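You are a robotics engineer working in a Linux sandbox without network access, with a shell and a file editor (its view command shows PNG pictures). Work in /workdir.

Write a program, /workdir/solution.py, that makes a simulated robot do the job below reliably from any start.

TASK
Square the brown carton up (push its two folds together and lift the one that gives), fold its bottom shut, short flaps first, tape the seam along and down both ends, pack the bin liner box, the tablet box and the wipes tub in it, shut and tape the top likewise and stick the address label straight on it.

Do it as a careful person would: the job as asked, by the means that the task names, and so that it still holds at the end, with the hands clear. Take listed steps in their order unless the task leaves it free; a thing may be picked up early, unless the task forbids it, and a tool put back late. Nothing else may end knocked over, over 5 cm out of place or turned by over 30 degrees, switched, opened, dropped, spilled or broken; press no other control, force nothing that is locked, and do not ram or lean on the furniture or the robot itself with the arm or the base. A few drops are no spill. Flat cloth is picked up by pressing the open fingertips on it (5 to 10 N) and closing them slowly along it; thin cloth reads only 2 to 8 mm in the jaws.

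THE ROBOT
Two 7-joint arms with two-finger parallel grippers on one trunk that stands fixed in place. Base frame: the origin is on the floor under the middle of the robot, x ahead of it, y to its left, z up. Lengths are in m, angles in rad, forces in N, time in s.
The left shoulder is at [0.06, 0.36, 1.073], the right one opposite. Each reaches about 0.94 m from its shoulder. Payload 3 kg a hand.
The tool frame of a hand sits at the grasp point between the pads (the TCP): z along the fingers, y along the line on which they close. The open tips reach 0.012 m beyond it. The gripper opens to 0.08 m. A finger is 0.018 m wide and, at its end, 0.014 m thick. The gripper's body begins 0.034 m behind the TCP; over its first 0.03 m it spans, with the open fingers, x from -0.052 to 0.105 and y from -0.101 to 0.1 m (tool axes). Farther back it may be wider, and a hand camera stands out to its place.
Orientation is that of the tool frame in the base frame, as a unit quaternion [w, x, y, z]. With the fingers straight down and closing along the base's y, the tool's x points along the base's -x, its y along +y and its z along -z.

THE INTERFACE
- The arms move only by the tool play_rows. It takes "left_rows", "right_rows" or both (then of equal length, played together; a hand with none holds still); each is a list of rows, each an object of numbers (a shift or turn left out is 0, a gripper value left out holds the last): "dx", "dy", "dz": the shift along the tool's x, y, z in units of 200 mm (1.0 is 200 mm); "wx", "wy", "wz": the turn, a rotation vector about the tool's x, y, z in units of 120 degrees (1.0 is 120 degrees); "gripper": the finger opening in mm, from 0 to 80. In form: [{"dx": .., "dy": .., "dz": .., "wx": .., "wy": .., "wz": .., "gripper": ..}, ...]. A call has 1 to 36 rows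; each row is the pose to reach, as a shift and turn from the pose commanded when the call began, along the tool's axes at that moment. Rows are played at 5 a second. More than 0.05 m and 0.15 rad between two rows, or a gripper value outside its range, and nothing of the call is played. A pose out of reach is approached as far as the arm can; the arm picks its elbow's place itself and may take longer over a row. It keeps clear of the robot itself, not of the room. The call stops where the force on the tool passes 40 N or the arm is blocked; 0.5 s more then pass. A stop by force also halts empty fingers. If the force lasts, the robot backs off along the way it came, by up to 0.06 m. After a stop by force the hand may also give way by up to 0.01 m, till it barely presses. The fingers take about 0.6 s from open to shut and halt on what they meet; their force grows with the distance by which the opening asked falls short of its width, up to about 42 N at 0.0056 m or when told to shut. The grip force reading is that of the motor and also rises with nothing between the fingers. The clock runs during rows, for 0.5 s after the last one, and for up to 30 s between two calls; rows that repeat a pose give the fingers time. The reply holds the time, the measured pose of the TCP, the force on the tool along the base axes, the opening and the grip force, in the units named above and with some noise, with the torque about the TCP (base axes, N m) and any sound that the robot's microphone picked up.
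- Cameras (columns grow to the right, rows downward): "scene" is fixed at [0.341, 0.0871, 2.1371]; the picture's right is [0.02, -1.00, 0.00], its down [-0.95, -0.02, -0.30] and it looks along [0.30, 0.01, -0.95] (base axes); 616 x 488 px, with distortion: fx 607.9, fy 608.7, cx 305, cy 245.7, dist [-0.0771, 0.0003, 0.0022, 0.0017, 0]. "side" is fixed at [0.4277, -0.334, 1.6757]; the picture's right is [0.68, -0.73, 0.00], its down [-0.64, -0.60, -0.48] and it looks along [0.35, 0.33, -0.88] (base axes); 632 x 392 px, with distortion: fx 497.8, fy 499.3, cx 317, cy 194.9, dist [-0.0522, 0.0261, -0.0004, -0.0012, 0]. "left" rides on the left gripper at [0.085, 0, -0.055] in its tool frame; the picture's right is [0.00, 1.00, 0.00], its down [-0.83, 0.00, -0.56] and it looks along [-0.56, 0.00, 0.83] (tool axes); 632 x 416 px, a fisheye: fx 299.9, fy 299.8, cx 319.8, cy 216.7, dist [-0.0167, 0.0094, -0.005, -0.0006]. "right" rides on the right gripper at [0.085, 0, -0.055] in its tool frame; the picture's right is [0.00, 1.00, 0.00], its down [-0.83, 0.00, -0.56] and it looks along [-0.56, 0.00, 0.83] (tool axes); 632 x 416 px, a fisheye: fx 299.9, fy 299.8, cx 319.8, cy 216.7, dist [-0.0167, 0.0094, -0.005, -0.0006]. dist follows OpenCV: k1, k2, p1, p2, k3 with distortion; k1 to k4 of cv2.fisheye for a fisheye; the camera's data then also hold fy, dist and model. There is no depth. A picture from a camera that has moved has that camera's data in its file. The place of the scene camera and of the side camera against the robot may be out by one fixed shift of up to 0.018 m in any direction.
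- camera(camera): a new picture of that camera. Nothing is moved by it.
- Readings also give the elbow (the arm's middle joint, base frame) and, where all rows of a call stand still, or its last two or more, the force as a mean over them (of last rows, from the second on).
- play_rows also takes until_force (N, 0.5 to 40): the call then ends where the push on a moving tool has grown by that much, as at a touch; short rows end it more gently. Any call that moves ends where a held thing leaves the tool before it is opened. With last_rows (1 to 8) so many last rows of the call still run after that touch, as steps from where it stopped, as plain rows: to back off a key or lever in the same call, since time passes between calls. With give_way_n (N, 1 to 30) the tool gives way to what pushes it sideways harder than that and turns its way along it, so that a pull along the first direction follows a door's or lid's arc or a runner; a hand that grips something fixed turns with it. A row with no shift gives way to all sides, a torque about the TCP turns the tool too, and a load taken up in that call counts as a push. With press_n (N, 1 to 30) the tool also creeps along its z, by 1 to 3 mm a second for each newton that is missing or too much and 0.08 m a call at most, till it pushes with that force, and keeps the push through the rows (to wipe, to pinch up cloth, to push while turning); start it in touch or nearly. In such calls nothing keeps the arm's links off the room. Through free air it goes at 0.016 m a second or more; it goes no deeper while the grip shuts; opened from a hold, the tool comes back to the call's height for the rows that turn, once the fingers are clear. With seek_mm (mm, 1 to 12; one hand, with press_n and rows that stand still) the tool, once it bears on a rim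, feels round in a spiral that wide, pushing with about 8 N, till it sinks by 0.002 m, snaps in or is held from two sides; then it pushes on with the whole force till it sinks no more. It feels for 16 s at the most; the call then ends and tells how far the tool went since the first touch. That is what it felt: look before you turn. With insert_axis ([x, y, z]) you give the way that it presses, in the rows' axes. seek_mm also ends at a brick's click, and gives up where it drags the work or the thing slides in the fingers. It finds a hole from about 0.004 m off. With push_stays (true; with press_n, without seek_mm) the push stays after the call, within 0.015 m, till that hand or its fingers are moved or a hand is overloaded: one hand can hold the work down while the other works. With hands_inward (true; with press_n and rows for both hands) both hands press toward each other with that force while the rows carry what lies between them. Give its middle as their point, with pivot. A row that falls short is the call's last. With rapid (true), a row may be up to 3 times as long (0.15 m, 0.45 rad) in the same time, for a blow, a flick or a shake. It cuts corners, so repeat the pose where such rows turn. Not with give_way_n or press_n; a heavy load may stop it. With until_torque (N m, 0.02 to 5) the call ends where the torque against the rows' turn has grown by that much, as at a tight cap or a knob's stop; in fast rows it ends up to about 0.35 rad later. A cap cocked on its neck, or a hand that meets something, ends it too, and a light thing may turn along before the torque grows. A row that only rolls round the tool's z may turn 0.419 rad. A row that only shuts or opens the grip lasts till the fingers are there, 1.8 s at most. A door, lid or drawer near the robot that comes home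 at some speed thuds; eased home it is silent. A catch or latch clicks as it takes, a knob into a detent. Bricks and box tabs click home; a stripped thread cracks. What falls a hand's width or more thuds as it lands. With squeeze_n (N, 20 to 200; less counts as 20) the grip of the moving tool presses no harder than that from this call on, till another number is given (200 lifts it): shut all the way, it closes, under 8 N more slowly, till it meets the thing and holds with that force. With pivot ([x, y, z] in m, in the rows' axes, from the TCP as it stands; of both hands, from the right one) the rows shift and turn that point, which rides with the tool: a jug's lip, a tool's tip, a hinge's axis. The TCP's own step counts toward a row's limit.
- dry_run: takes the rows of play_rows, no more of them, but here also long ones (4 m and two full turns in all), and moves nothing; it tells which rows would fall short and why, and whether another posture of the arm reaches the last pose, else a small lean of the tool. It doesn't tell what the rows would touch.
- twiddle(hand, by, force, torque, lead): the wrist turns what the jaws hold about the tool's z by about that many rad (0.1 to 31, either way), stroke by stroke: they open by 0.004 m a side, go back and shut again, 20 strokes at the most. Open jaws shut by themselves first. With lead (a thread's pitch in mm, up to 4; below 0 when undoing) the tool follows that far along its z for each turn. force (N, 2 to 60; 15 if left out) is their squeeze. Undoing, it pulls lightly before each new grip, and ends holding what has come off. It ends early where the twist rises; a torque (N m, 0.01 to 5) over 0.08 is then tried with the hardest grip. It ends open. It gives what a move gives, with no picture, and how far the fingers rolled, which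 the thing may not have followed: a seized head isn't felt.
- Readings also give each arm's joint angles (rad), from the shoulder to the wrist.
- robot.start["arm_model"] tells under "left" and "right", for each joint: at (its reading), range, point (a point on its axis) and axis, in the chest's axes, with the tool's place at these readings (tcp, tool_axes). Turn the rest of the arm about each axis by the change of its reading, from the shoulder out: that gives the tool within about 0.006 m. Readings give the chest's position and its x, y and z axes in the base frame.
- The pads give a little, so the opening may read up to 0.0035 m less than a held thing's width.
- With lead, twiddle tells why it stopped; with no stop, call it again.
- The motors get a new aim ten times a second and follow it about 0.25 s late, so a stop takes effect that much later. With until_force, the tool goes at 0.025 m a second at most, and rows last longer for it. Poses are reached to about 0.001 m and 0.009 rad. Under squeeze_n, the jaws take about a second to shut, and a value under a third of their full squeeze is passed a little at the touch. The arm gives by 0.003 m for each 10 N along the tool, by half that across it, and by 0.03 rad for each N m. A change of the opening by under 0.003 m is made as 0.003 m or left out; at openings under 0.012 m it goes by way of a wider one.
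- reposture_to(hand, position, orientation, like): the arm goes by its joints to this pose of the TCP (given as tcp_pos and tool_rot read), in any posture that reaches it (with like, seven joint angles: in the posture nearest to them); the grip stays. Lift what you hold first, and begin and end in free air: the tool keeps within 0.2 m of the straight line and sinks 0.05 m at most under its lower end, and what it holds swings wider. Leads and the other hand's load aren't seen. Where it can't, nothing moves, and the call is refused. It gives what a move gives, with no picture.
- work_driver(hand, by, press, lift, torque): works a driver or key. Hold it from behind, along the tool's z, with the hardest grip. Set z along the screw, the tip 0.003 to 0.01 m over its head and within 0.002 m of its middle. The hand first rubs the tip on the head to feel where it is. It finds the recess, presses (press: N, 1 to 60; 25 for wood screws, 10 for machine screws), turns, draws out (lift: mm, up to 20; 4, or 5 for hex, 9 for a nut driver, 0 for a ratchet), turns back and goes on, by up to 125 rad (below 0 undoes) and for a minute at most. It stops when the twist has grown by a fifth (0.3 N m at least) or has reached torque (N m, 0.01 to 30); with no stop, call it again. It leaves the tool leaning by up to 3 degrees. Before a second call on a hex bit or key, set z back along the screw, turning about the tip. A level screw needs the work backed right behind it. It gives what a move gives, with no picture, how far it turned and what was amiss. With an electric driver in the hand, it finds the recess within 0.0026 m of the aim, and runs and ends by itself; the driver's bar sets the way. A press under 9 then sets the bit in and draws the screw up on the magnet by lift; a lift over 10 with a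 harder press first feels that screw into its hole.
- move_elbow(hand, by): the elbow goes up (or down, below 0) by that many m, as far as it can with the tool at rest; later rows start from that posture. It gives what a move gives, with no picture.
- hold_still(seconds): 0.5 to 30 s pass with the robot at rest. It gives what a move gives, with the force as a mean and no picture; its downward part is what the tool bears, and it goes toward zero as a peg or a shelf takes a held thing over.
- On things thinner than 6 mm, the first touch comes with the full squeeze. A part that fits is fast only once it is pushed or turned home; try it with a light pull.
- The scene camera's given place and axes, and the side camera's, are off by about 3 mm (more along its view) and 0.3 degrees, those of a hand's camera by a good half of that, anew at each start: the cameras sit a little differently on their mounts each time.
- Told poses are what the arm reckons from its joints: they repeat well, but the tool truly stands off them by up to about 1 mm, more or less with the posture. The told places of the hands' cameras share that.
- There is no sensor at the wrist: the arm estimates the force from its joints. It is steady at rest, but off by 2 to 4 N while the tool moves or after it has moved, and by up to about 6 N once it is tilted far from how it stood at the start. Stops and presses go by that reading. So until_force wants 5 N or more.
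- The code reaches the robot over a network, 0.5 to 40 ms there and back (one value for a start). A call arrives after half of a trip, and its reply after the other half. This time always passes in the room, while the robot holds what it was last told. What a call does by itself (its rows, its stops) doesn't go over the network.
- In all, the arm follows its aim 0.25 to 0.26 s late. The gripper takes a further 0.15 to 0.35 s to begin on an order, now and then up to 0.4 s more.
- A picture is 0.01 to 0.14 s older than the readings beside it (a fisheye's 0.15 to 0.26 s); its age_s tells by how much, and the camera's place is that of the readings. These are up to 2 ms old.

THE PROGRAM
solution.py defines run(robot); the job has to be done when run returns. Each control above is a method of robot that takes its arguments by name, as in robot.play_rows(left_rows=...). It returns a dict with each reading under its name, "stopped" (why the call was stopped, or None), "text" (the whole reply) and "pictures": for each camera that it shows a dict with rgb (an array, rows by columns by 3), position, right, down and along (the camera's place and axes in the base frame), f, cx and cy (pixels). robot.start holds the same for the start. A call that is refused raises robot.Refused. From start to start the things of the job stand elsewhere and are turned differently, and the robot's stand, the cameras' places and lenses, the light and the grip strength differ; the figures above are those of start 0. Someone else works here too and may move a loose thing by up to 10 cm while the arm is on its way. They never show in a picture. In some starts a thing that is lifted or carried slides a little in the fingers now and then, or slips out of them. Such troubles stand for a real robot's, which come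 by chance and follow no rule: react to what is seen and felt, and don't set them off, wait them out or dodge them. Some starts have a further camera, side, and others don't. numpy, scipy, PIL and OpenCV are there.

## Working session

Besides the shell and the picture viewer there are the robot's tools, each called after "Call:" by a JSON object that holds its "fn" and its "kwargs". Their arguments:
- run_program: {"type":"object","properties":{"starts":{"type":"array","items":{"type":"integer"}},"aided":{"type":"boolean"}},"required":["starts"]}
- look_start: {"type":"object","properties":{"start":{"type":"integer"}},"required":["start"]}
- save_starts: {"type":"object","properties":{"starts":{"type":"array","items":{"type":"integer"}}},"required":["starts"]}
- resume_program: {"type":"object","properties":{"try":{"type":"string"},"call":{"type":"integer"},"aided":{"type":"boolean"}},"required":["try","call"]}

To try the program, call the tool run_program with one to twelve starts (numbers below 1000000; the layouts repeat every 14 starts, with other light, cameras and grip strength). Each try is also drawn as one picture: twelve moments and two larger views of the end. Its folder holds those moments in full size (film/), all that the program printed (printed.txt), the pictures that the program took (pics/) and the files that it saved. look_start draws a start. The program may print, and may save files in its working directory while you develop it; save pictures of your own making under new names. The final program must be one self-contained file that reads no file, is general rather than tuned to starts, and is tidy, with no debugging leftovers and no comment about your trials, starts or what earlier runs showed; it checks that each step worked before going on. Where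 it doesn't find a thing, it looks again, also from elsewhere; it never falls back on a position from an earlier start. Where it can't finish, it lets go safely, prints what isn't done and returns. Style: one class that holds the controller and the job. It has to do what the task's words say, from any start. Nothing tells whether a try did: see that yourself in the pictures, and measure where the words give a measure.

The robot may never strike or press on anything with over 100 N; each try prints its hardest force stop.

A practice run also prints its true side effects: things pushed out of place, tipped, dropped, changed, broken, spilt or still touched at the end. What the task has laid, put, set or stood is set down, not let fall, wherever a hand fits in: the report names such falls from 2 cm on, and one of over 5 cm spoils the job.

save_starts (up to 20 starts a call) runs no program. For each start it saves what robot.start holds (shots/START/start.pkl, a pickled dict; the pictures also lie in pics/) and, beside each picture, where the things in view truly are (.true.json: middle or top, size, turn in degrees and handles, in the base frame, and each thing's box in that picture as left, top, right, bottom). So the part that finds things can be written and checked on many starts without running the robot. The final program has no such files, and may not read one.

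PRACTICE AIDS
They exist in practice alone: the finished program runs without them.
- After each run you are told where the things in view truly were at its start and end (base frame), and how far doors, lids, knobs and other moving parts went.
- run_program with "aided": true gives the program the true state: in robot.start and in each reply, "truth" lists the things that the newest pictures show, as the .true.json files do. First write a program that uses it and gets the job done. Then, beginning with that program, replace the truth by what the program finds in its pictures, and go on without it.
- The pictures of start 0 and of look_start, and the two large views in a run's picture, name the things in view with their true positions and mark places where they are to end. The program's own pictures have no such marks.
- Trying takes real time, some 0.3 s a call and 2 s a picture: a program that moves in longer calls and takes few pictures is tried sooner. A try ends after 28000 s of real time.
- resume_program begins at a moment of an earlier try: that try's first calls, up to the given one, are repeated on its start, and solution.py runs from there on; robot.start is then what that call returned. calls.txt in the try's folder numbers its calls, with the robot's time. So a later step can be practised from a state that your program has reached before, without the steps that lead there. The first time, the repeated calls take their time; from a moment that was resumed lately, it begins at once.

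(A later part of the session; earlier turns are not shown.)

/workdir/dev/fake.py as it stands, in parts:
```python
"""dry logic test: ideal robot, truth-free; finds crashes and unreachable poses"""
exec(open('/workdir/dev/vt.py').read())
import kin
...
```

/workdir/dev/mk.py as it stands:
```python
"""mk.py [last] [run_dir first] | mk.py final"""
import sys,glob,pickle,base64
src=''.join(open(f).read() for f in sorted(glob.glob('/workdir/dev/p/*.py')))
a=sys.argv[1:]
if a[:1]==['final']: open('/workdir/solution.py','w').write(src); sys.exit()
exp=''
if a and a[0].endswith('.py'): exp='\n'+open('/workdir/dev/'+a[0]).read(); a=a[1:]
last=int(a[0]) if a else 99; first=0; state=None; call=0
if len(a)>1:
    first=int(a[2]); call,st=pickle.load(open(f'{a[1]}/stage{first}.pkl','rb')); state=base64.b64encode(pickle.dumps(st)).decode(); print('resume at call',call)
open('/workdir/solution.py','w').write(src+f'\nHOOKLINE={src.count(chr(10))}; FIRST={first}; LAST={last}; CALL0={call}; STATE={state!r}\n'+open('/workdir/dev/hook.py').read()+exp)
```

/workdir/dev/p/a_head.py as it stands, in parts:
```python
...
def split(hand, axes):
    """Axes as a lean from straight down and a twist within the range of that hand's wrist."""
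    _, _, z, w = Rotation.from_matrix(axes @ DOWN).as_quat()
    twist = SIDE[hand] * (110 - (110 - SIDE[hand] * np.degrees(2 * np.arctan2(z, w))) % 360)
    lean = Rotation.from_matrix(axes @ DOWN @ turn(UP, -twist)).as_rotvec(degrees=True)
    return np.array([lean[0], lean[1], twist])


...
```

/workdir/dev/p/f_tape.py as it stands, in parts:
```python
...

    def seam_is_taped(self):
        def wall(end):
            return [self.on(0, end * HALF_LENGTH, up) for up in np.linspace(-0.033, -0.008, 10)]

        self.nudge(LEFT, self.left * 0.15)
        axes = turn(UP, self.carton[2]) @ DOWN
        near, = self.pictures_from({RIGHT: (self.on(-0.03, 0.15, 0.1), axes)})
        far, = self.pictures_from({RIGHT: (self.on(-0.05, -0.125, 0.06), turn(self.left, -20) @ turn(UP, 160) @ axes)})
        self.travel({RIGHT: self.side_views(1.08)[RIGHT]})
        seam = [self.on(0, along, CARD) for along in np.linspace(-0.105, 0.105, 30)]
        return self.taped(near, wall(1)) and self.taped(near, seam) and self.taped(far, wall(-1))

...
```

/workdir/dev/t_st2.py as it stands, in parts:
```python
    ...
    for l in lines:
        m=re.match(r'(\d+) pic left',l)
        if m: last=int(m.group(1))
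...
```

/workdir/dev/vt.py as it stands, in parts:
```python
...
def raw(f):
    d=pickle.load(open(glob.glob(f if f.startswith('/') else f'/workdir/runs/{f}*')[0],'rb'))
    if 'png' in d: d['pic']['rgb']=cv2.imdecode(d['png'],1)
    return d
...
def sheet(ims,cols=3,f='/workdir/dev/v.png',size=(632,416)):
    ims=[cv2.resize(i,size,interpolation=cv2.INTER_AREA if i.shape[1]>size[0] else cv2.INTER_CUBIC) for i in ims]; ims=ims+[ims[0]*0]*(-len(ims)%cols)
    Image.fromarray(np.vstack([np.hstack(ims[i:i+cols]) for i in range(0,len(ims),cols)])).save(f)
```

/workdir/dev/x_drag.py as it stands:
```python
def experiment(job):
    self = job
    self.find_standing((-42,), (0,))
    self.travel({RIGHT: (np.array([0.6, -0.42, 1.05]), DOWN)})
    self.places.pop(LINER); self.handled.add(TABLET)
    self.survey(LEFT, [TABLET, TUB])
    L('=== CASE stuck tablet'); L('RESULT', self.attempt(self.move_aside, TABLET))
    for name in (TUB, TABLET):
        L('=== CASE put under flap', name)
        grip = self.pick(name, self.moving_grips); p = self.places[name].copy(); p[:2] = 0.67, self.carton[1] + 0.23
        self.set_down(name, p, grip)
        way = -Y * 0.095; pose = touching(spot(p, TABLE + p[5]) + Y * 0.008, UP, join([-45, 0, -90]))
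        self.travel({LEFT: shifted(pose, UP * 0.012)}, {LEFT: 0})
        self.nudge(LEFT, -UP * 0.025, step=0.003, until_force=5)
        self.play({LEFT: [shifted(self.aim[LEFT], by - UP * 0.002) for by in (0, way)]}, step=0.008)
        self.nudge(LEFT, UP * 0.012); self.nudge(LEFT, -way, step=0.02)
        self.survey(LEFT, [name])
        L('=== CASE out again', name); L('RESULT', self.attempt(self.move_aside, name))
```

```bash
cd /workdir/dev; cat > fin2.py <<'E'
"""fin2.py RUN_startNN ...: tape checks and label pictures in dev runs"""
exec(open('/workdir/dev/vt.py').read())
ims=[]
for d in sys.argv[1:]:
    log=open(f'/workdir/runs/{d}/log.txt').read().split('\n')
    a=[l.split() for l in log if ' pic ' in l and 'seam_is_taped' in l]; last=[l.split() for l in log if ' pic left' in l and 'find_standing' in l][-1]
    print(d,len(a),[l.split()[1] for l in log if 'TAPED' in l])
    for l in a[:2]+a[-2:]+[last]:
        im=raw(f'{d}/c{int(l[0]):03d}_{l[2]}')['pic']['rgb'][40:330,120:500].copy(); cv2.putText(im,d.split('start')[1]+' c'+l[0],(4,22),0,0.8,(255,0,0),2); ims.append(im)
sheet(ims,5,size=(250,190))
E
python3 fin2.py 092_start35 092_start68 092_start70 092_start75 091_start148
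```

```text
092_start35 4 ['True', 'True', 'True', 'True', 'True', 'True']
092_start68 4 ['True', 'True', 'True', 'True', 'True', 'True']
092_start70 4 ['True', 'True', 'True', 'True', 'True', 'True']
092_start75 4 ['True', 'True', 'True', 'True', 'True', 'True']
091_start148 4 ['True', 'True', 'True', 'True', 'True', 'True']
```

View /workdir/dev/v.png

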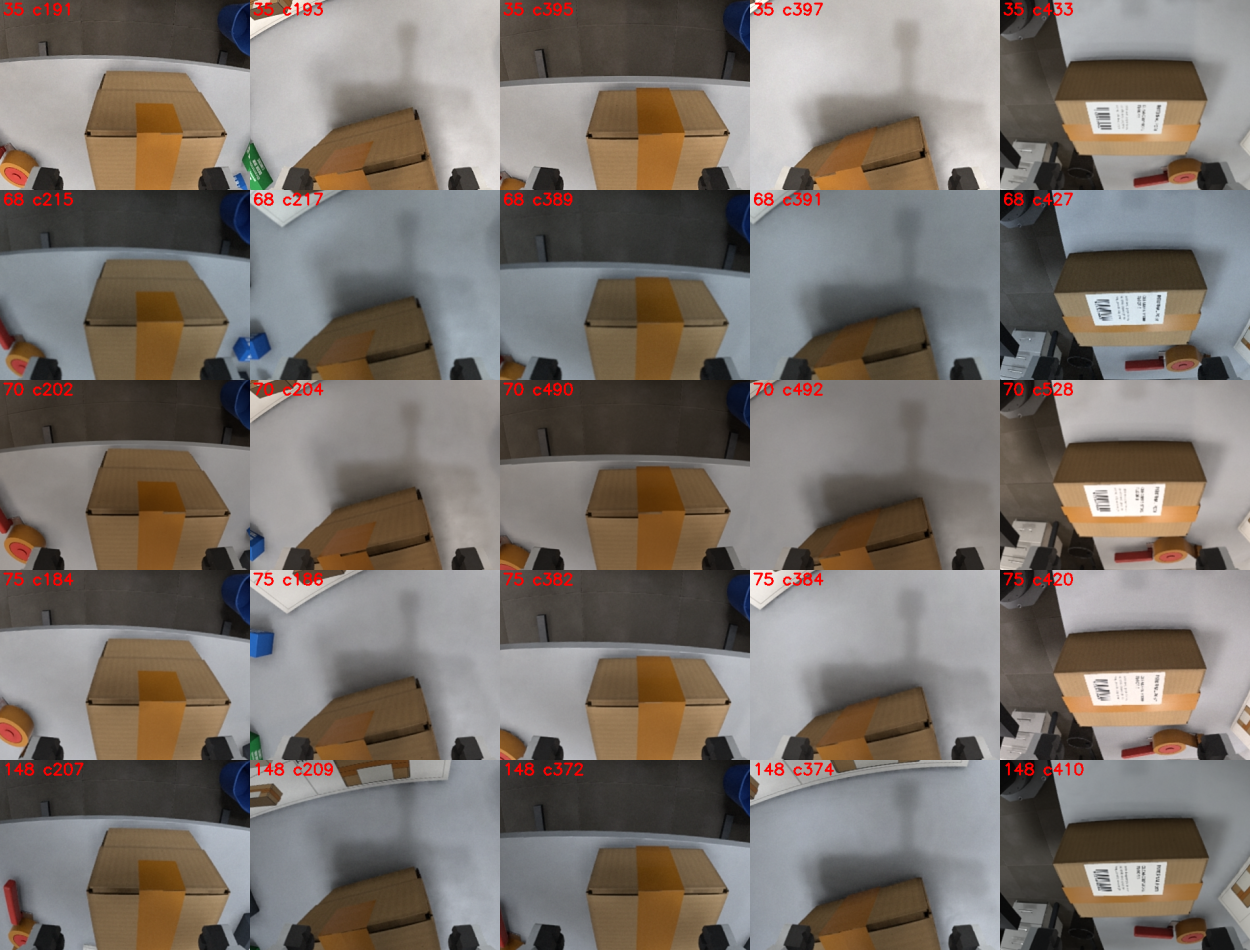

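```bash
cd /workdir/dev; python3 mk.py final; cmp ../solution.py final_089.py && echo identical
```

```text
identical
```

Call:
{"fn": "run_program", "kwargs": {"starts": [149,150,151,152,153,154,155,156,157,158]}}

```text
start 149: the program ran to its end; ended at 916 s after 385 calls; force stops 0; side effects: none; picture: runs/093_start149/film.png
truly, at the start (base frame, m): brown carton middle [0.732, -0.021, 0.752], turned -92.0 degrees; bin liner box middle [0.76, 0.286, 0.772], turned -50.0 degrees; brown carton inside top [0.688, -0.019, 0.828], turned -92.0 degrees; tablet box middle [0.76, 0.159, 0.775], turned 72.0 degrees; wipes tub middle [0.586, 0.172, 0.785], turned -101.0 degrees; address label middle [0.935, 0.221, 0.825], turned -111.0 degrees; brown carton back bottom flap middle [0.637, -0.167, 0.761], turned to 0.0 degrees (shut 90.0, open 0.0); brown carton back wall middle [0.726, -0.171, 0.761], turned to 178.0 degrees (shut 90.0, open 0.0); brown carton front bottom flap middle [0.644, -0.017, 0.752], turned to 0.0 degrees (shut 90.0, open 0.0); brown carton left bottom flap middle [0.649, 0.017, 0.758], turned to 0.0 degrees (shut 90.0, open 0.0); brown carton back top flap middle [0.815, -0.175, 0.761], turned to 0.0 degrees (shut 90.0, open 0.0); brown carton left wall middle [0.734, 0.014, 0.758], turned to 2.0 degrees (shut 90.0, open 0.0); brown carton front top flap middle [0.821, -0.025, 0.752], turned to 0.0 degrees (shut 90.0, open 0.0); brown carton left top flap middle [0.819, 0.01, 0.758], turned to 0.0 degrees (shut 90.0, open 0.0)
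truly, at the end (base frame, m): brown carton middle [0.668, -0.132, 0.802], turned -179.0 degrees; bin liner box middle [0.605, -0.069, 0.78], turned 91.0 degrees; brown carton inside top [0.667, -0.056, 0.758], turned -179.0 degrees; tablet box middle [0.679, -0.085, 0.778], turned 91.0 degrees; wipes tub middle [0.666, -0.017, 0.789], turned -10.0 degrees; address label middle [0.659, -0.02, 0.855], turned -89.0 degrees; brown carton front top flap middle [0.668, -0.094, 0.853], turned to 90.2 degrees (shut 90.0, open 0.0); brown carton back top flap middle [0.664, -0.017, 0.853], turned to 90.2 degrees (shut 90.0, open 0.0); brown carton back wall middle [0.664, 0.021, 0.802], turned to 90.9 degrees (shut 90.0, open 0.0); brown carton right top flap middle [0.592, -0.056, 0.849], turned to 89.9 degrees (shut 90.0, open 0.0); brown carton left top flap middle [0.74, -0.055, 0.849], turned to 89.9 degrees (shut 90.0, open 0.0); brown carton right wall middle [0.554, -0.057, 0.802], turned to 89.1 degrees (shut 90.0, open 0.0); brown carton front bottom flap middle [0.668, -0.094, 0.752], turned to 90.0 degrees (shut 90.0, open 0.0); brown carton left wall middle [0.778, -0.054, 0.802], turned to 89.1 degrees (shut 90.0, open 0.0); brown carton back bottom flap middle [0.664, -0.017, 0.752], turned to 90.0 degrees (shut 90.0, open 0.0); brown carton left bottom flap middle [0.74, -0.055, 0.755], turned to 89.7 degrees (shut 90.0, open 0.0)
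truly, parts that move: brown carton back bottom flap turns from 90 (shut) to 0 (open) degrees: 0 at the start, -74.1 to 90.3 on the way, 90 at the end; brown carton back wall turns from 90 (shut) to 0 (open) degrees: 178 at the start, 45.9 to 178 on the way, 90.9 at the end; brown carton front bottom flap turns from 90 (shut) to 0 (open) degrees: 0 at the start, -74.8 to 90.3 on the way, 90 at the end; brown carton left bottom flap turns from 90 (shut) to 0 (open) degrees: 0 at the start, 0 to 107.4 on the way, 89.7 at the end; brown carton back top flap turns from 90 (shut) to 0 (open) degrees: 0 at the start, -74.2 to 90.3 on the way, 90.2 at the end; brown carton left wall turns from 90 (shut) to 0 (open) degrees: 2 at the start, 2 to 134.1 on the way, 89.1 at the end; brown carton front top flap turns from 90 (shut) to 0 (open) degrees: 0 at the start, -74.1 to 90.3 on the way, 90.2 at the end; brown carton left top flap turns from 90 (shut) to 0 (open) degrees: 0 at the start, 0 to 107.3 on the way, 89.9 at the end
The carton is packed, taped and labelled.

start 150: the program ran to its end; ended at 1039 s after 445 calls; force stops 0; side effects: none; picture: runs/093_start150/film.png
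truly, at the start (base frame, m): brown carton middle [0.668, -0.026, 0.752], turned -93.0 degrees; bin liner box middle [0.742, 0.334, 0.772], turned -53.0 degrees; brown carton inside top [0.623, -0.024, 0.828], turned -93.0 degrees; tablet box middle [0.717, 0.171, 0.775], turned -47.0 degrees; wipes tub middle [0.622, 0.192, 0.785], turned -139.0 degrees; address label middle [0.851, 0.253, 0.825], turned -91.0 degrees; brown carton back wall middle [0.66, -0.176, 0.761], turned to 178.0 degrees (shut 90.0, open 0.0); brown carton right wall middle [0.658, -0.211, 0.754], turned to 2.0 degrees (shut 90.0, open 0.0); brown carton back bottom flap middle [0.571, -0.171, 0.761], turned to 0.0 degrees (shut 90.0, open 0.0); brown carton back top flap middle [0.749, -0.18, 0.761], turned to 0.0 degrees (shut 90.0, open 0.0); brown carton right bottom flap middle [0.573, -0.206, 0.754], turned to -0.0 degrees (shut 90.0, open 0.0); brown carton right top flap middle [0.743, -0.215, 0.754], turned to -0.0 degrees (shut 90.0, open 0.0); brown carton left wall middle [0.669, 0.009, 0.758], turned to 2.0 degrees (shut 90.0, open 0.0); brown carton front bottom flap middle [0.579, -0.021, 0.752], turned to 0.0 degrees (shut 90.0, open 0.0); brown carton front top flap middle [0.756, -0.031, 0.752], turned to 0.0 degrees (shut 90.0, open 0.0); brown carton left bottom flap middle [0.585, 0.014, 0.758], turned to 0.0 degrees (shut 90.0, open 0.0)
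truly, at the end (base frame, m): brown carton middle [0.666, -0.132, 0.802], turned -178.0 degrees; bin liner box middle [0.599, -0.069, 0.78], turned 92.0 degrees; brown carton inside top [0.663, -0.055, 0.758], turned -178.0 degrees; tablet box middle [0.672, -0.082, 0.778], turned 92.0 degrees; wipes tub middle [0.657, -0.014, 0.789], turned -46.0 degrees; address label middle [0.652, -0.017, 0.855], turned -87.0 degrees; brown carton back top flap middle [0.659, -0.016, 0.853], turned to 90.2 degrees (shut 90.0, open 0.0); brown carton front top flap middle [0.665, -0.093, 0.853], turned to 90.2 degrees (shut 90.0, open 0.0); brown carton back wall middle [0.658, 0.022, 0.802], turned to 91.2 degrees (shut 90.0, open 0.0); brown carton right top flap middle [0.588, -0.057, 0.849], turned to 89.9 degrees (shut 90.0, open 0.0); brown carton left top flap middle [0.736, -0.053, 0.849], turned to 89.9 degrees (shut 90.0, open 0.0); brown carton right wall middle [0.55, -0.059, 0.802], turned to 88.8 degrees (shut 90.0, open 0.0); brown carton left wall middle [0.774, -0.051, 0.802], turned to 88.8 degrees (shut 90.0, open 0.0); brown carton back bottom flap middle [0.659, -0.016, 0.752], turned to 90.0 degrees (shut 90.0, open 0.0); brown carton front bottom flap middle [0.665, -0.093, 0.752], turned to 90.0 degrees (shut 90.0, open 0.0); brown carton right bottom flap middle [0.588, -0.057, 0.755], turned to 89.7 degrees (shut 90.0, open 0.0)
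truly, parts that move: brown carton back wall turns from 90 (shut) to 0 (open) degrees: 178 at the start, 45.9 to 178 on the way, 91.2 at the end; brown carton right wall turns from 90 (shut) to 0 (open) degrees: 2 at the start, 2 to 134.1 on the way, 88.8 at the end; brown carton back bottom flap turns from 90 (shut) to 0 (open) degrees: 0 at the start, -74.6 to 90.3 on the way, 90 at the end; brown carton back top flap turns from 90 (shut) to 0 (open) degrees: 0 at the start, -74.6 to 90.3 on the way, 90.2 at the end; brown carton right bottom flap turns from 90 (shut) to 0 (open) degrees: -0 at the start, -0 to 107 on the way, 89.7 at the end; brown carton right top flap turns from 90 (shut) to 0 (open) degrees: -0 at the start, -0 to 107.4 on the way, 89.9 at the end; brown carton left wall turns from 90 (shut) to 0 (open) degrees: 2 at the start, 2 to 134.1 on the way, 88.8 at the end; brown carton front bottom flap turns from 90 (shut) to 0 (open) degrees: 0 at the start, -74.8 to 90.3 on the way, 90 at the end
The carton is packed, taped and labelled.

start 151: the program ran to its end; ended at 853 s after 354 calls; force stops 0; side effects: none; picture: runs/093_start151/film.png
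truly, at the start (base frame, m): brown carton middle [0.683, 0.018, 0.752], turned -90.0 degrees; bin liner box middle [0.695, 0.217, 0.772], turned -25.0 degrees; brown carton inside top [0.639, 0.019, 0.828], turned -90.0 degrees; tablet box middle [0.757, 0.425, 0.775], turned -90.0 degrees; wipes tub middle [0.592, 0.198, 0.785], turned 127.0 degrees; address label middle [0.875, 0.31, 0.825], turned -90.0 degrees; brown carton back bottom flap middle [0.594, -0.131, 0.761], turned to 0.0 degrees (shut 90.0, open 0.0); brown carton back wall middle [0.683, -0.131, 0.761], turned to 178.0 degrees (shut 90.0, open 0.0); brown carton front bottom flap middle [0.595, 0.019, 0.752], turned to 0.0 degrees (shut 90.0, open 0.0); brown carton left bottom flap middle [0.599, 0.054, 0.758], turned to 0.0 degrees (shut 90.0, open 0.0); brown carton back top flap middle [0.771, -0.132, 0.761], turned to 0.0 degrees (shut 90.0, open 0.0); brown carton left wall middle [0.684, 0.054, 0.758], turned to 2.0 degrees (shut 90.0, open 0.0); brown carton front top flap middle [0.772, 0.018, 0.752], turned to 0.0 degrees (shut 90.0, open 0.0); brown carton left top flap middle [0.769, 0.053, 0.758], turned to 0.0 degrees (shut 90.0, open 0.0); red tape gun middle [0.749, -0.386, 0.779], turned 10.0 degrees
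truly, at the end (base frame, m): brown carton middle [0.666, -0.153, 0.802], turned -179.0 degrees; bin liner box middle [0.6, -0.09, 0.78], turned 91.0 degrees; brown carton inside top [0.665, -0.077, 0.758], turned -179.0 degrees; tablet box middle [0.677, -0.105, 0.778], turned -89.0 degrees; wipes tub middle [0.664, -0.037, 0.789], turned -142.0 degrees; address label middle [0.655, -0.041, 0.855], turned -89.0 degrees; brown carton front top flap middle [0.665, -0.115, 0.853], turned to 90.2 degrees (shut 90.0, open 0.0); brown carton back top flap middle [0.661, -0.038, 0.853], turned to 90.2 degrees (shut 90.0, open 0.0); brown carton back wall middle [0.66, 0.0, 0.802], turned to 91.3 degrees (shut 90.0, open 0.0); brown carton right top flap middle [0.59, -0.077, 0.849], turned to 89.9 degrees (shut 90.0, open 0.0); brown carton left top flap middle [0.737, -0.076, 0.849], turned to 89.9 degrees (shut 90.0, open 0.0); red tape gun middle [0.752, -0.381, 0.779], turned 11.0 degrees; brown carton right wall middle [0.551, -0.078, 0.802], turned to 88.7 degrees (shut 90.0, open 0.0); brown carton front bottom flap middle [0.665, -0.115, 0.752], turned to 90.0 degrees (shut 90.0, open 0.0); brown carton left wall middle [0.775, -0.075, 0.802], turned to 88.7 degrees (shut 90.0, open 0.0); brown carton back bottom flap middle [0.661, -0.038, 0.752], turned to 90.0 degrees (shut 90.0, open 0.0)
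truly, parts that move: brown carton back bottom flap turns from 90 (shut) to 0 (open) degrees: 0 at the start, -74.1 to 90.3 on the way, 90 at the end; brown carton back wall turns from 90 (shut) to 0 (open) degrees: 178 at the start, 46.1 to 178 on the way, 91.3 at the end; brown carton front bottom flap turns from 90 (shut) to 0 (open) degrees: 0 at the start, -74.8 to 90.3 on the way, 90 at the end; brown carton left bottom flap turns from 90 (shut) to 0 (open) degrees: 0 at the start, -0.8 to 107.6 on the way, 89.7 at the end; brown carton back top flap turns from 90 (shut) to 0 (open) degrees: 0 at the start, -73.8 to 90.3 on the way, 90.2 at the end; brown carton left wall turns from 90 (shut) to 0 (open) degrees: 2 at the start, 2 to 133.9 on the way, 88.7 at the end; brown carton front top flap turns from 90 (shut) to 0 (open) degrees: 0 at the start, -74.7 to 90.3 on the way, 90.2 at the end; brown carton left top flap turns from 90 (shut) to 0 (open) degrees: 0 at the start, 0 to 107.6 on the way, 89.9 at the end
The carton is packed, taped and labelled.

start 152: the program ran to its end; ended at 1006 s after 435 calls; force stops 0; side effects: none; picture: runs/093_start152/film.png
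truly, at the start (base frame, m): brown carton middle [0.688, 0.049, 0.752], turned -94.0 degrees; bin liner box middle [0.84, 0.413, 0.772], turned -102.0 degrees; brown carton inside top [0.643, 0.052, 0.828], turned -94.0 degrees; tablet box middle [0.767, 0.232, 0.775], turned -97.0 degrees; wipes tub middle [0.627, 0.227, 0.785], turned -112.0 degrees; address label middle [0.917, 0.241, 0.825], turned -97.0 degrees; brown carton back bottom flap middle [0.589, -0.094, 0.761], turned to 0.0 degrees (shut 90.0, open 0.0); brown carton right bottom flap middle [0.59, -0.129, 0.754], turned to -0.0 degrees (shut 90.0, open 0.0); brown carton back wall middle [0.677, -0.1, 0.761], turned to 178.0 degrees (shut 90.0, open 0.0); brown carton right wall middle [0.675, -0.135, 0.754], turned to 2.0 degrees (shut 90.0, open 0.0); brown carton front bottom flap middle [0.599, 0.055, 0.752], turned to 0.0 degrees (shut 90.0, open 0.0); brown carton left bottom flap middle [0.605, 0.09, 0.758], turned to 0.0 degrees (shut 90.0, open 0.0); brown carton back top flap middle [0.766, -0.106, 0.761], turned to 0.0 degrees (shut 90.0, open 0.0); brown carton right top flap middle [0.76, -0.141, 0.754], turned to -0.0 degrees (shut 90.0, open 0.0); brown carton left wall middle [0.69, 0.084, 0.758], turned to 2.0 degrees (shut 90.0, open 0.0)
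truly, at the end (base frame, m): brown carton middle [0.666, -0.159, 0.802], turned -177.0 degrees; bin liner box middle [0.601, -0.098, 0.78], turned 92.0 degrees; brown carton inside top [0.663, -0.082, 0.758], turned -177.0 degrees; tablet box middle [0.677, -0.109, 0.778], turned -87.0 degrees; wipes tub middle [0.66, -0.041, 0.789], turned -16.0 degrees; address label middle [0.653, -0.047, 0.855], turned -87.0 degrees; brown carton back top flap middle [0.661, -0.044, 0.853], turned to 90.2 degrees (shut 90.0, open 0.0); brown carton front top flap middle [0.664, -0.121, 0.853], turned to 90.2 degrees (shut 90.0, open 0.0); brown carton back wall middle [0.659, -0.005, 0.802], turned to 90.2 degrees (shut 90.0, open 0.0); brown carton left top flap middle [0.736, -0.079, 0.849], turned to 89.9 degrees (shut 90.0, open 0.0); brown carton right top flap middle [0.589, -0.085, 0.849], turned to 89.9 degrees (shut 90.0, open 0.0); brown carton left wall middle [0.774, -0.077, 0.802], turned to 89.8 degrees (shut 90.0, open 0.0); brown carton right wall middle [0.551, -0.087, 0.802], turned to 89.8 degrees (shut 90.0, open 0.0); brown carton back bottom flap middle [0.661, -0.044, 0.752], turned to 90.0 degrees (shut 90.0, open 0.0); brown carton front bottom flap middle [0.664, -0.121, 0.752], turned to 90.0 degrees (shut 90.0, open 0.0); red tape gun middle [0.794, -0.38, 0.779], turned 8.0 degrees
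truly, parts that move: brown carton back bottom flap turns from 90 (shut) to 0 (open) degrees: 0 at the start, -74.1 to 90.3 on the way, 90 at the end; brown carton right bottom flap turns from 90 (shut) to 0 (open) degrees: -0 at the start, -0 to 107.5 on the way, 89.7 at the end; brown carton back wall turns from 90 (shut) to 0 (open) degrees: 178 at the start, 45.4 to 178 on the way, 90.2 at the end; brown carton right wall turns from 90 (shut) to 0 (open) degrees: 2 at the start, 2 to 134.6 on the way, 89.8 at the end; brown carton front bottom flap turns from 90 (shut) to 0 (open) degrees: 0 at the start, -75.3 to 90.3 on the way, 90 at the end; brown carton left bottom flap turns from 90 (shut) to 0 (open) degrees: 0 at the start, 0 to 107 on the way, 89.7 at the end; brown carton back top flap turns from 90 (shut) to 0 (open) degrees: 0 at the start, -74.1 to 90.3 on the way, 90.2 at the end; brown carton right top flap turns from 90 (shut) to 0 (open) degrees: -0 at the start, -0 to 107.6 on the way, 89.9 at the end
The carton is packed, taped and labelled.

start 153: the program ran to its end; ended at 927 s after 391 calls; force stops 0; side effects: none; picture: runs/093_start153/film.png
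truly, at the start (base frame, m): brown carton middle [0.711, -0.105, 0.752], turned -84.0 degrees; bin liner box middle [0.743, 0.15, 0.772], turned 139.0 degrees; brown carton inside top [0.667, -0.11, 0.828], turned -84.0 degrees; tablet box middle [0.583, 0.156, 0.775], turned 70.0 degrees; wipes tub middle [0.654, 0.302, 0.785], turned -14.0 degrees; address label middle [0.953, 0.193, 0.825], turned -68.0 degrees; brown carton back bottom flap middle [0.64, -0.264, 0.761], turned to 0.0 degrees (shut 90.0, open 0.0); brown carton back wall middle [0.728, -0.254, 0.761], turned to 178.0 degrees (shut 90.0, open 0.0); brown carton front bottom flap middle [0.623, -0.115, 0.752], turned to 0.0 degrees (shut 90.0, open 0.0); brown carton left bottom flap middle [0.623, -0.08, 0.758], turned to 0.0 degrees (shut 90.0, open 0.0); brown carton left wall middle [0.707, -0.07, 0.758], turned to 2.0 degrees (shut 90.0, open 0.0); brown carton back top flap middle [0.817, -0.244, 0.761], turned to 0.0 degrees (shut 90.0, open 0.0); brown carton front top flap middle [0.8, -0.095, 0.752], turned to 0.0 degrees (shut 90.0, open 0.0); brown carton left top flap middle [0.792, -0.06, 0.758], turned to 0.0 degrees (shut 90.0, open 0.0); red tape gun middle [0.81, -0.42, 0.779], turned 3.0 degrees; leaflet middle [1.037, -0.117, 0.883], turned -91.0 degrees
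truly, at the end (base frame, m): brown carton middle [0.671, -0.134, 0.802], turned -177.0 degrees; bin liner box middle [0.603, -0.076, 0.78], turned -87.0 degrees; brown carton inside top [0.667, -0.058, 0.758], turned -177.0 degrees; tablet box middle [0.679, -0.087, 0.778], turned 93.0 degrees; wipes tub middle [0.658, -0.02, 0.789], turned 79.0 degrees; address label middle [0.654, -0.021, 0.855], turned -87.0 degrees; brown carton back top flap middle [0.663, -0.019, 0.853], turned to 90.2 degrees (shut 90.0, open 0.0); brown carton front top flap middle [0.669, -0.096, 0.853], turned to 90.2 degrees (shut 90.0, open 0.0); brown carton back wall middle [0.66, 0.019, 0.802], turned to 90.7 degrees (shut 90.0, open 0.0); brown carton right top flap middle [0.592, -0.062, 0.849], turned to 89.9 degrees (shut 90.0, open 0.0); brown carton left top flap middle [0.739, -0.054, 0.849], turned to 89.9 degrees (shut 90.0, open 0.0); brown carton right wall middle [0.554, -0.064, 0.802], turned to 89.3 degrees (shut 90.0, open 0.0); brown carton left wall middle [0.777, -0.051, 0.802], turned to 89.3 degrees (shut 90.0, open 0.0); brown carton back bottom flap middle [0.663, -0.019, 0.752], turned to 90.0 degrees (shut 90.0, open 0.0); brown carton front bottom flap middle [0.669, -0.096, 0.752], turned to 90.0 degrees (shut 90.0, open 0.0); brown carton left bottom flap middle [0.739, -0.054, 0.755], turned to 89.7 degrees (shut 90.0, open 0.0)
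truly, parts that move: brown carton back bottom flap turns from 90 (shut) to 0 (open) degrees: 0 at the start, -74.1 to 90.3 on the way, 90 at the end; brown carton back wall turns from 90 (shut) to 0 (open) degrees: 178 at the start, 46.4 to 178 on the way, 90.7 at the end; brown carton front bottom flap turns from 90 (shut) to 0 (open) degrees: 0 at the start, -73.5 to 90.3 on the way, 90 at the end; brown carton left bottom flap turns from 90 (shut) to 0 (open) degrees: 0 at the start, 0 to 106.9 on the way, 89.7 at the end; brown carton left wall turns from 90 (shut) to 0 (open) degrees: 2 at the start, 2 to 133.6 on the way, 89.3 at the end; brown carton back top flap turns from 90 (shut) to 0 (open) degrees: 0 at the start, -73.7 to 90.3 on the way, 90.2 at the end; brown carton front top flap turns from 90 (shut) to 0 (open) degrees: 0 at the start, -73.5 to 90.3 on the way, 90.2 at the end; brown carton left top flap turns from 90 (shut) to 0 (open) degrees: 0 at the start, 0 to 106.6 on the way, 89.9 at the end
The carton is packed, taped and labelled.

start 154: the program ran to its end; ended at 866 s after 356 calls; force stops 0; side effects: none; picture: runs/093_start154/film.png
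truly, at the start (base frame, m): brown carton middle [0.74, 0.025, 0.752], turned -90.0 degrees; bin liner box middle [0.708, 0.396, 0.772], turned 97.0 degrees; brown carton inside top [0.695, 0.025, 0.828], turned -90.0 degrees; tablet box middle [0.768, 0.261, 0.775], turned -127.0 degrees; wipes tub middle [0.607, 0.333, 0.785], turned 42.0 degrees; address label middle [0.875, 0.31, 0.825], turned -90.0 degrees; brown carton back bottom flap middle [0.651, -0.125, 0.761], turned to 0.0 degrees (shut 90.0, open 0.0); brown carton right bottom flap middle [0.655, -0.16, 0.754], turned to -0.0 degrees (shut 90.0, open 0.0); brown carton back wall middle [0.74, -0.125, 0.761], turned to 178.0 degrees (shut 90.0, open 0.0); brown carton right wall middle [0.74, -0.161, 0.754], turned to 2.0 degrees (shut 90.0, open 0.0); brown carton front bottom flap middle [0.651, 0.025, 0.752], turned to 0.0 degrees (shut 90.0, open 0.0); brown carton left bottom flap middle [0.655, 0.06, 0.758], turned to 0.0 degrees (shut 90.0, open 0.0); label feeder middle [0.901, 0.31, 0.787], turned -90.0 degrees; brown carton left wall middle [0.74, 0.06, 0.758], turned to 2.0 degrees (shut 90.0, open 0.0)
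truly, at the end (base frame, m): brown carton middle [0.668, -0.133, 0.802], turned -178.0 degrees; bin liner box middle [0.601, -0.069, 0.78], turned 92.0 degrees; brown carton inside top [0.665, -0.056, 0.758], turned -178.0 degrees; tablet box middle [0.677, -0.086, 0.778], turned 92.0 degrees; wipes tub middle [0.662, -0.015, 0.789], turned 135.0 degrees; address label middle [0.656, -0.019, 0.855], turned -87.0 degrees; brown carton back top flap middle [0.661, -0.018, 0.853], turned to 90.2 degrees (shut 90.0, open 0.0); brown carton front top flap middle [0.667, -0.095, 0.853], turned to 90.2 degrees (shut 90.0, open 0.0); brown carton back wall middle [0.659, 0.02, 0.802], turned to 91.4 degrees (shut 90.0, open 0.0); brown carton left top flap middle [0.737, -0.055, 0.849], turned to 89.9 degrees (shut 90.0, open 0.0); brown carton right top flap middle [0.59, -0.058, 0.849], turned to 89.9 degrees (shut 90.0, open 0.0); brown carton left wall middle [0.775, -0.052, 0.802], turned to 88.6 degrees (shut 90.0, open 0.0); brown carton right wall middle [0.552, -0.06, 0.802], turned to 88.6 degrees (shut 90.0, open 0.0); brown carton back bottom flap middle [0.661, -0.018, 0.752], turned to 90.0 degrees (shut 90.0, open 0.0); brown carton front bottom flap middle [0.667, -0.095, 0.752], turned to 90.0 degrees (shut 90.0, open 0.0); red tape gun middle [0.752, -0.382, 0.779], turned 11.0 degrees
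truly, parts that move: brown carton back bottom flap turns from 90 (shut) to 0 (open) degrees: 0 at the start, -74.5 to 90.3 on the way, 90 at the end; brown carton right bottom flap turns from 90 (shut) to 0 (open) degrees: -0 at the start, -0 to 108 on the way, 89.7 at the end; brown carton back wall turns from 90 (shut) to 0 (open) degrees: 178 at the start, 45.7 to 178 on the way, 91.4 at the end; brown carton right wall turns from 90 (shut) to 0 (open) degrees: 2 at the start, 2 to 134.3 on the way, 88.6 at the end; brown carton front bottom flap turns from 90 (shut) to 0 (open) degrees: 0 at the start, -74.5 to 90.3 on the way, 90 at the end; brown carton left bottom flap turns from 90 (shut) to 0 (open) degrees: 0 at the start, 0 to 107.3 on the way, 89.7 at the end; brown carton left wall turns from 90 (shut) to 0 (open) degrees: 2 at the start, 2 to 134.3 on the way, 88.6 at the end; brown carton right top flap turns from 90 (shut) to 0 (open) degrees: -0 at the start, -0 to 107.5 on the way, 89.9 at the end
The carton is packed, taped and labelled.

start 155: the program ran to its end; ended at 1058 s after 450 calls; force stops 0; side effects: none; picture: runs/093_start155/film.png
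truly, at the start (base frame, m): brown carton middle [0.74, 0.025, 0.752], turned -90.0 degrees; bin liner box middle [0.655, 0.329, 0.772], turned 119.0 degrees; brown carton inside top [0.695, 0.025, 0.828], turned -90.0 degrees; tablet box middle [0.798, 0.194, 0.775], turned -126.0 degrees; wipes tub middle [0.719, 0.227, 0.785], turned 177.0 degrees; address label middle [0.875, 0.31, 0.825], turned -90.0 degrees; brown carton back bottom flap middle [0.651, -0.125, 0.761], turned to 0.0 degrees (shut 90.0, open 0.0); brown carton right bottom flap middle [0.655, -0.16, 0.754], turned to -0.0 degrees (shut 90.0, open 0.0); brown carton front bottom flap middle [0.651, 0.025, 0.752], turned to 0.0 degrees (shut 90.0, open 0.0); brown carton left bottom flap middle [0.655, 0.06, 0.758], turned to 0.0 degrees (shut 90.0, open 0.0); brown carton back wall middle [0.74, -0.125, 0.761], turned to 178.0 degrees (shut 90.0, open 0.0); brown carton right wall middle [0.74, -0.161, 0.754], turned to 2.0 degrees (shut 90.0, open 0.0); brown carton left wall middle [0.74, 0.06, 0.758], turned to 2.0 degrees (shut 90.0, open 0.0); brown carton back top flap middle [0.829, -0.125, 0.761], turned to 0.0 degrees (shut 90.0, open 0.0); brown carton right top flap middle [0.825, -0.16, 0.754], turned to -0.0 degrees (shut 90.0, open 0.0); brown carton front top flap middle [0.829, 0.025, 0.752], turned to 0.0 degrees (shut 90.0, open 0.0)
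truly, at the end (base frame, m): brown carton middle [0.663, -0.157, 0.802], turned -178.0 degrees; bin liner box middle [0.597, -0.093, 0.78], turned -88.0 degrees; brown carton inside top [0.661, -0.08, 0.758], turned -178.0 degrees; tablet box middle [0.67, -0.106, 0.778], turned -89.0 degrees; wipes tub middle [0.654, -0.037, 0.789], turned -91.0 degrees; address label middle [0.653, -0.043, 0.855], turned -87.0 degrees; brown carton back top flap middle [0.657, -0.041, 0.853], turned to 90.2 degrees (shut 90.0, open 0.0); brown carton front top flap middle [0.662, -0.119, 0.853], turned to 90.2 degrees (shut 90.0, open 0.0); brown carton back wall middle [0.656, -0.003, 0.802], turned to 91.1 degrees (shut 90.0, open 0.0); brown carton left top flap middle [0.733, -0.078, 0.849], turned to 89.9 degrees (shut 90.0, open 0.0); brown carton right top flap middle [0.586, -0.082, 0.849], turned to 89.9 degrees (shut 90.0, open 0.0); red tape gun middle [0.751, -0.383, 0.779], turned 11.0 degrees; brown carton left wall middle [0.771, -0.076, 0.802], turned to 88.9 degrees (shut 90.0, open 0.0); brown carton right wall middle [0.548, -0.084, 0.802], turned to 88.9 degrees (shut 90.0, open 0.0); brown carton back bottom flap middle [0.657, -0.041, 0.752], turned to 90.0 degrees (shut 90.0, open 0.0); brown carton front bottom flap middle [0.662, -0.119, 0.752], turned to 90.0 degrees (shut 90.0, open 0.0)
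truly, parts that move: brown carton back bottom flap turns from 90 (shut) to 0 (open) degrees: 0 at the start, -73.9 to 90.3 on the way, 90 at the end; brown carton right bottom flap turns from 90 (shut) to 0 (open) degrees: -0 at the start, -0 to 107.4 on the way, 89.7 at the end; brown carton front bottom flap turns from 90 (shut) to 0 (open) degrees: 0 at the start, -75.9 to 90.3 on the way, 90 at the end; brown carton left bottom flap turns from 90 (shut) to 0 (open) degrees: 0 at the start, -0.5 to 107.9 on the way, 89.7 at the end; brown carton back wall turns from 90 (shut) to 0 (open) degrees: 178 at the start, 45 to 178 on the way, 91.1 at the end; brown carton right wall turns from 90 (shut) to 0 (open) degrees: 2 at the start, 2 to 135 on the way, 88.9 at the end; brown carton left wall turns from 90 (shut) to 0 (open) degrees: 2 at the start, 2 to 135 on the way, 88.9 at the end; brown carton back top flap turns from 90 (shut) to 0 (open) degrees: 0 at the start, -73.7 to 90.3 on the way, 90.2 at the end
The carton is packed, taped and labelled.

start 156: the program ran to its end; ended at 920 s after 378 calls; force stops 0; side effects: none; picture: runs/093_start156/film.png
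truly, at the start (base frame, m): brown carton middle [0.668, -0.035, 0.752], turned -60.0 degrees; bin liner box middle [0.729, 0.339, 0.772], turned 157.0 degrees; brown carton inside top [0.629, -0.057, 0.828], turned -60.0 degrees; tablet box middle [0.764, 0.22, 0.775], turned -75.0 degrees; wipes tub middle [0.843, 0.211, 0.785], turned 99.0 degrees; address label middle [0.853, 0.32, 0.825], turned -87.0 degrees; brown carton left bottom flap middle [0.577, -0.047, 0.758], turned to 0.0 degrees (shut 90.0, open 0.0); brown carton front bottom flap middle [0.591, -0.079, 0.752], turned to 0.0 degrees (shut 90.0, open 0.0); brown carton back bottom flap middle [0.665, -0.209, 0.761], turned to 0.0 degrees (shut 90.0, open 0.0); brown carton left wall middle [0.65, -0.004, 0.758], turned to 2.0 degrees (shut 90.0, open 0.0); brown carton right bottom flap middle [0.686, -0.238, 0.754], turned to -0.0 degrees (shut 90.0, open 0.0); brown carton back wall middle [0.742, -0.165, 0.761], turned to 178.0 degrees (shut 90.0, open 0.0); brown carton right wall middle [0.76, -0.195, 0.754], turned to 2.0 degrees (shut 90.0, open 0.0); brown carton left top flap middle [0.724, 0.038, 0.758], turned to 0.0 degrees (shut 90.0, open 0.0); brown carton front top flap middle [0.745, 0.009, 0.752], turned to 0.0 degrees (shut 90.0, open 0.0); brown carton back top flap middle [0.82, -0.121, 0.761], turned to 0.0 degrees (shut 90.0, open 0.0)
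truly, at the end (base frame, m): brown carton middle [0.667, -0.143, 0.802], turned -179.0 degrees; bin liner box middle [0.603, -0.081, 0.78], turned 91.0 degrees; brown carton inside top [0.666, -0.066, 0.758], turned -179.0 degrees; tablet box middle [0.679, -0.096, 0.778], turned 91.0 degrees; wipes tub middle [0.664, -0.026, 0.789], turned -170.0 degrees; address label middle [0.657, -0.03, 0.855], turned -89.0 degrees; brown carton back top flap middle [0.665, -0.027, 0.853], turned to 90.2 degrees (shut 90.0, open 0.0); brown carton front top flap middle [0.667, -0.105, 0.853], turned to 90.2 degrees (shut 90.0, open 0.0); brown carton back wall middle [0.664, 0.011, 0.802], turned to 90.2 degrees (shut 90.0, open 0.0); brown carton right top flap middle [0.592, -0.068, 0.849], turned to 89.9 degrees (shut 90.0, open 0.0); brown carton left top flap middle [0.739, -0.065, 0.849], turned to 89.9 degrees (shut 90.0, open 0.0); brown carton right wall middle [0.554, -0.068, 0.802], turned to 89.8 degrees (shut 90.0, open 0.0); brown carton left wall middle [0.778, -0.064, 0.802], turned to 89.8 degrees (shut 90.0, open 0.0); brown carton back bottom flap middle [0.665, -0.027, 0.752], turned to 90.0 degrees (shut 90.0, open 0.0); brown carton front bottom flap middle [0.667, -0.105, 0.752], turned to 90.0 degrees (shut 90.0, open 0.0); brown carton right bottom flap middle [0.592, -0.068, 0.755], turned to 89.7 degrees (shut 90.0, open 0.0)
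truly, parts that move: brown carton left bottom flap turns from 90 (shut) to 0 (open) degrees: 0 at the start, 0 to 106.9 on the way, 89.7 at the end; brown carton front bottom flap turns from 90 (shut) to 0 (open) degrees: 0 at the start, -75.3 to 90.3 on the way, 90 at the end; brown carton back bottom flap turns from 90 (shut) to 0 (open) degrees: 0 at the start, -74 to 90.3 on the way, 90 at the end; brown carton left wall turns from 90 (shut) to 0 (open) degrees: 2 at the start, 2 to 134.5 on the way, 89.8 at the end; brown carton right bottom flap turns from 90 (shut) to 0 (open) degrees: -0 at the start, -0 to 108 on the way, 89.7 at the end; brown carton back wall turns from 90 (shut) to 0 (open) degrees: 178 at the start, 45.5 to 178 on the way, 90.2 at the end; brown carton right wall turns from 90 (shut) to 0 (open) degrees: 2 at the start, 2 to 134.5 on the way, 89.8 at the end; brown carton left top flap turns from 90 (shut) to 0 (open) degrees: 0 at the start, 0 to 107.8 on the way, 89.9 at the end
The carton is packed, taped and labelled.

start 157: the program ran to its end; ended at 904 s after 373 calls; force stops 0; side effects: none; picture: runs/093_start157/film.png
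truly, at the start (base frame, m): brown carton middle [0.652, -0.002, 0.752], turned 74.0 degrees; bin liner box middle [0.676, 0.429, 0.772], turned -156.0 degrees; brown carton inside top [0.695, -0.014, 0.828], turned 74.0 degrees; tablet box middle [0.818, 0.35, 0.775], turned 46.0 degrees; wipes tub middle [0.628, 0.339, 0.785], turned -97.0 degrees; address label middle [0.928, 0.32, 0.825], turned -101.0 degrees; brown carton left bottom flap middle [0.724, -0.059, 0.758], turned to 0.0 degrees (shut 90.0, open 0.0); brown carton left wall middle [0.642, -0.036, 0.758], turned to 2.0 degrees (shut 90.0, open 0.0); brown carton front bottom flap middle [0.737, -0.027, 0.752], turned to 0.0 degrees (shut 90.0, open 0.0); brown carton left top flap middle [0.561, -0.012, 0.758], turned to 0.0 degrees (shut 90.0, open 0.0); brown carton front top flap middle [0.567, 0.022, 0.752], turned to 0.0 degrees (shut 90.0, open 0.0); brown carton back top flap middle [0.608, 0.167, 0.761], turned to 0.0 degrees (shut 90.0, open 0.0); red tape gun middle [0.815, -0.422, 0.779], turned 33.0 degrees
truly, at the end (base frame, m): brown carton middle [0.66, 0.033, 0.802], turned 1.0 degrees; bin liner box middle [0.601, -0.057, 0.78], turned -88.0 degrees; brown carton inside top [0.661, -0.043, 0.758], turned 1.0 degrees; tablet box middle [0.675, -0.073, 0.778], turned -88.0 degrees; wipes tub middle [0.664, -0.002, 0.789], turned -7.0 degrees; address label middle [0.657, -0.009, 0.855], turned -89.0 degrees; brown carton back top flap middle [0.666, -0.082, 0.853], turned to 90.1 degrees (shut 90.0, open 0.0); brown carton front top flap middle [0.661, -0.005, 0.853], turned to 90.2 degrees (shut 90.0, open 0.0); brown carton back wall middle [0.667, -0.12, 0.802], turned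 to 91.8 degrees (shut 90.0, open 0.0); brown carton left top flap middle [0.59, -0.043, 0.849], turned to 89.9 degrees (shut 90.0, open 0.0); brown carton right top flap middle [0.737, -0.044, 0.849], turned to 89.9 degrees (shut 90.0, open 0.0); brown carton left wall middle [0.552, -0.045, 0.802], turned to 88.2 degrees (shut 90.0, open 0.0); brown carton back bottom flap middle [0.666, -0.082, 0.752], turned to 90.0 degrees (shut 90.0, open 0.0); brown carton front bottom flap middle [0.661, -0.005, 0.752], turned to 90.0 degrees (shut 90.0, open 0.0); brown carton right wall middle [0.776, -0.042, 0.802], turned to 88.2 degrees (shut 90.0, open 0.0); brown carton left bottom flap middle [0.59, -0.043, 0.755], turned to 89.7 degrees (shut 90.0, open 0.0)
truly, parts that move: brown carton left bottom flap turns from 90 (shut) to 0 (open) degrees: 0 at the start, 0 to 107.1 on the way, 89.7 at the end; brown carton left wall turns from 90 (shut) to 0 (open) degrees: 2 at the start, 2 to 134 on the way, 88.2 at the end; brown carton front bottom flap turns from 90 (shut) to 0 (open) degrees: 0 at the start, -73.7 to 90.3 on the way, 90 at the end; brown carton left top flap turns from 90 (shut) to 0 (open) degrees: 0 at the start, 0 to 108.6 on the way, 89.9 at the end; brown carton front top flap turns from 90 (shut) to 0 (open) degrees: 0 at the start, -74 to 90.3 on the way, 90.2 at the end; brown carton back top flap turns from 90 (shut) to 0 (open) degrees: 0 at the start, -75.4 to 90.3 on the way, 90.1 at the end; brown carton back wall turns from 90 (shut) to 0 (open) degrees: 178 at the start, 46 to 178 on the way, 91.8 at the end; brown carton back bottom flap turns from 90 (shut) to 0 (open) degrees: 0 at the start, -75.3 to 90.3 on the way, 90 at the end
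The carton is packed, taped and labelled.

start 158: the program ran to its end; ended at 933 s after 394 calls; force stops 0; side effects: none; picture: runs/093_start158/film.png
truly, at the start (base frame, m): brown carton middle [0.739, 0.02, 0.752], turned -110.0 degrees; bin liner box middle [0.675, 0.336, 0.772], turned 75.0 degrees; brown carton inside top [0.697, 0.035, 0.828], turned -110.0 degrees; tablet box middle [0.761, 0.21, 0.775], turned -20.0 degrees; wipes tub middle [0.634, 0.221, 0.785], turned -86.0 degrees; address label middle [0.88, 0.338, 0.825], turned -78.0 degrees; brown carton back wall middle [0.687, -0.121, 0.761], turned to 178.0 degrees (shut 90.0, open 0.0); brown carton right wall middle [0.675, -0.154, 0.754], turned to 2.0 degrees (shut 90.0, open 0.0); brown carton back bottom flap middle [0.604, -0.091, 0.761], turned to 0.0 degrees (shut 90.0, open 0.0); brown carton right bottom flap middle [0.595, -0.125, 0.754], turned to -0.0 degrees (shut 90.0, open 0.0); brown carton back top flap middle [0.771, -0.152, 0.761], turned to 0.0 degrees (shut 90.0, open 0.0); brown carton right top flap middle [0.755, -0.183, 0.754], turned to -0.0 degrees (shut 90.0, open 0.0); red tape gun middle [0.752, -0.346, 0.779], turned -7.0 degrees; brown carton front bottom flap middle [0.655, 0.05, 0.752], turned to 0.0 degrees (shut 90.0, open 0.0); brown carton left wall middle [0.751, 0.053, 0.758], turned to 2.0 degrees (shut 90.0, open 0.0); brown carton left bottom flap middle [0.671, 0.082, 0.758], turned to 0.0 degrees (shut 90.0, open 0.0)
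truly, at the end (base frame, m): brown carton middle [0.669, -0.112, 0.802], turned -178.0 degrees; bin liner box middle [0.604, -0.051, 0.78], turned 92.0 degrees; brown carton inside top [0.666, -0.035, 0.758], turned -178.0 degrees; tablet box middle [0.68, -0.064, 0.778], turned -88.0 degrees; wipes tub middle [0.663, 0.005, 0.789], turned 7.0 degrees; address label middle [0.656, 0.0, 0.855], turned -87.0 degrees; brown carton front top flap middle [0.668, -0.073, 0.853], turned to 90.2 degrees (shut 90.0, open 0.0); brown carton back top flap middle [0.664, 0.004, 0.853], turned to 90.2 degrees (shut 90.0, open 0.0); brown carton back wall middle [0.663, 0.042, 0.802], turned to 90.5 degrees (shut 90.0, open 0.0); brown carton right top flap middle [0.592, -0.037, 0.849], turned to 89.9 degrees (shut 90.0, open 0.0); brown carton left top flap middle [0.74, -0.033, 0.849], turned to 89.9 degrees (shut 90.0, open 0.0); brown carton right wall middle [0.554, -0.038, 0.802], turned to 89.5 degrees (shut 90.0, open 0.0); brown carton left wall middle [0.778, -0.031, 0.802], turned to 89.5 degrees (shut 90.0, open 0.0); brown carton front bottom flap middle [0.668, -0.073, 0.752], turned to 90.0 degrees (shut 90.0, open 0.0); brown carton back bottom flap middle [0.664, 0.004, 0.752], turned to 90.0 degrees (shut 90.0, open 0.0); red tape gun middle [0.756, -0.343, 0.779], turned -6.0 degrees
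truly, parts that move: brown carton back wall turns from 90 (shut) to 0 (open) degrees: 178 at the start, 46 to 178 on the way, 90.5 at the end; brown carton right wall turns from 90 (shut) to 0 (open) degrees: 2 at the start, 2 to 134 on the way, 89.5 at the end; brown carton back bottom flap turns from 90 (shut) to 0 (open) degrees: 0 at the start, -75.1 to 90.3 on the way, 90 at the end; brown carton right bottom flap turns from 90 (shut) to 0 (open) degrees: -0 at the start, -0 to 108.1 on the way, 89.7 at the end; brown carton back top flap turns from 90 (shut) to 0 (open) degrees: 0 at the start, -74.1 to 90.3 on the way, 90.2 at the end; brown carton right top flap turns from 90 (shut) to 0 (open) degrees: -0 at the start, -0 to 107.3 on the way, 89.9 at the end; brown carton front bottom flap turns from 90 (shut) to 0 (open) degrees: 0 at the start, -74.8 to 90.3 on the way, 90 at the end; brown carton left wall turns from 90 (shut) to 0 (open) degrees: 2 at the start, 2 to 134 on the way, 89.5 at the end
The carton is packed, taped and labelled.
```

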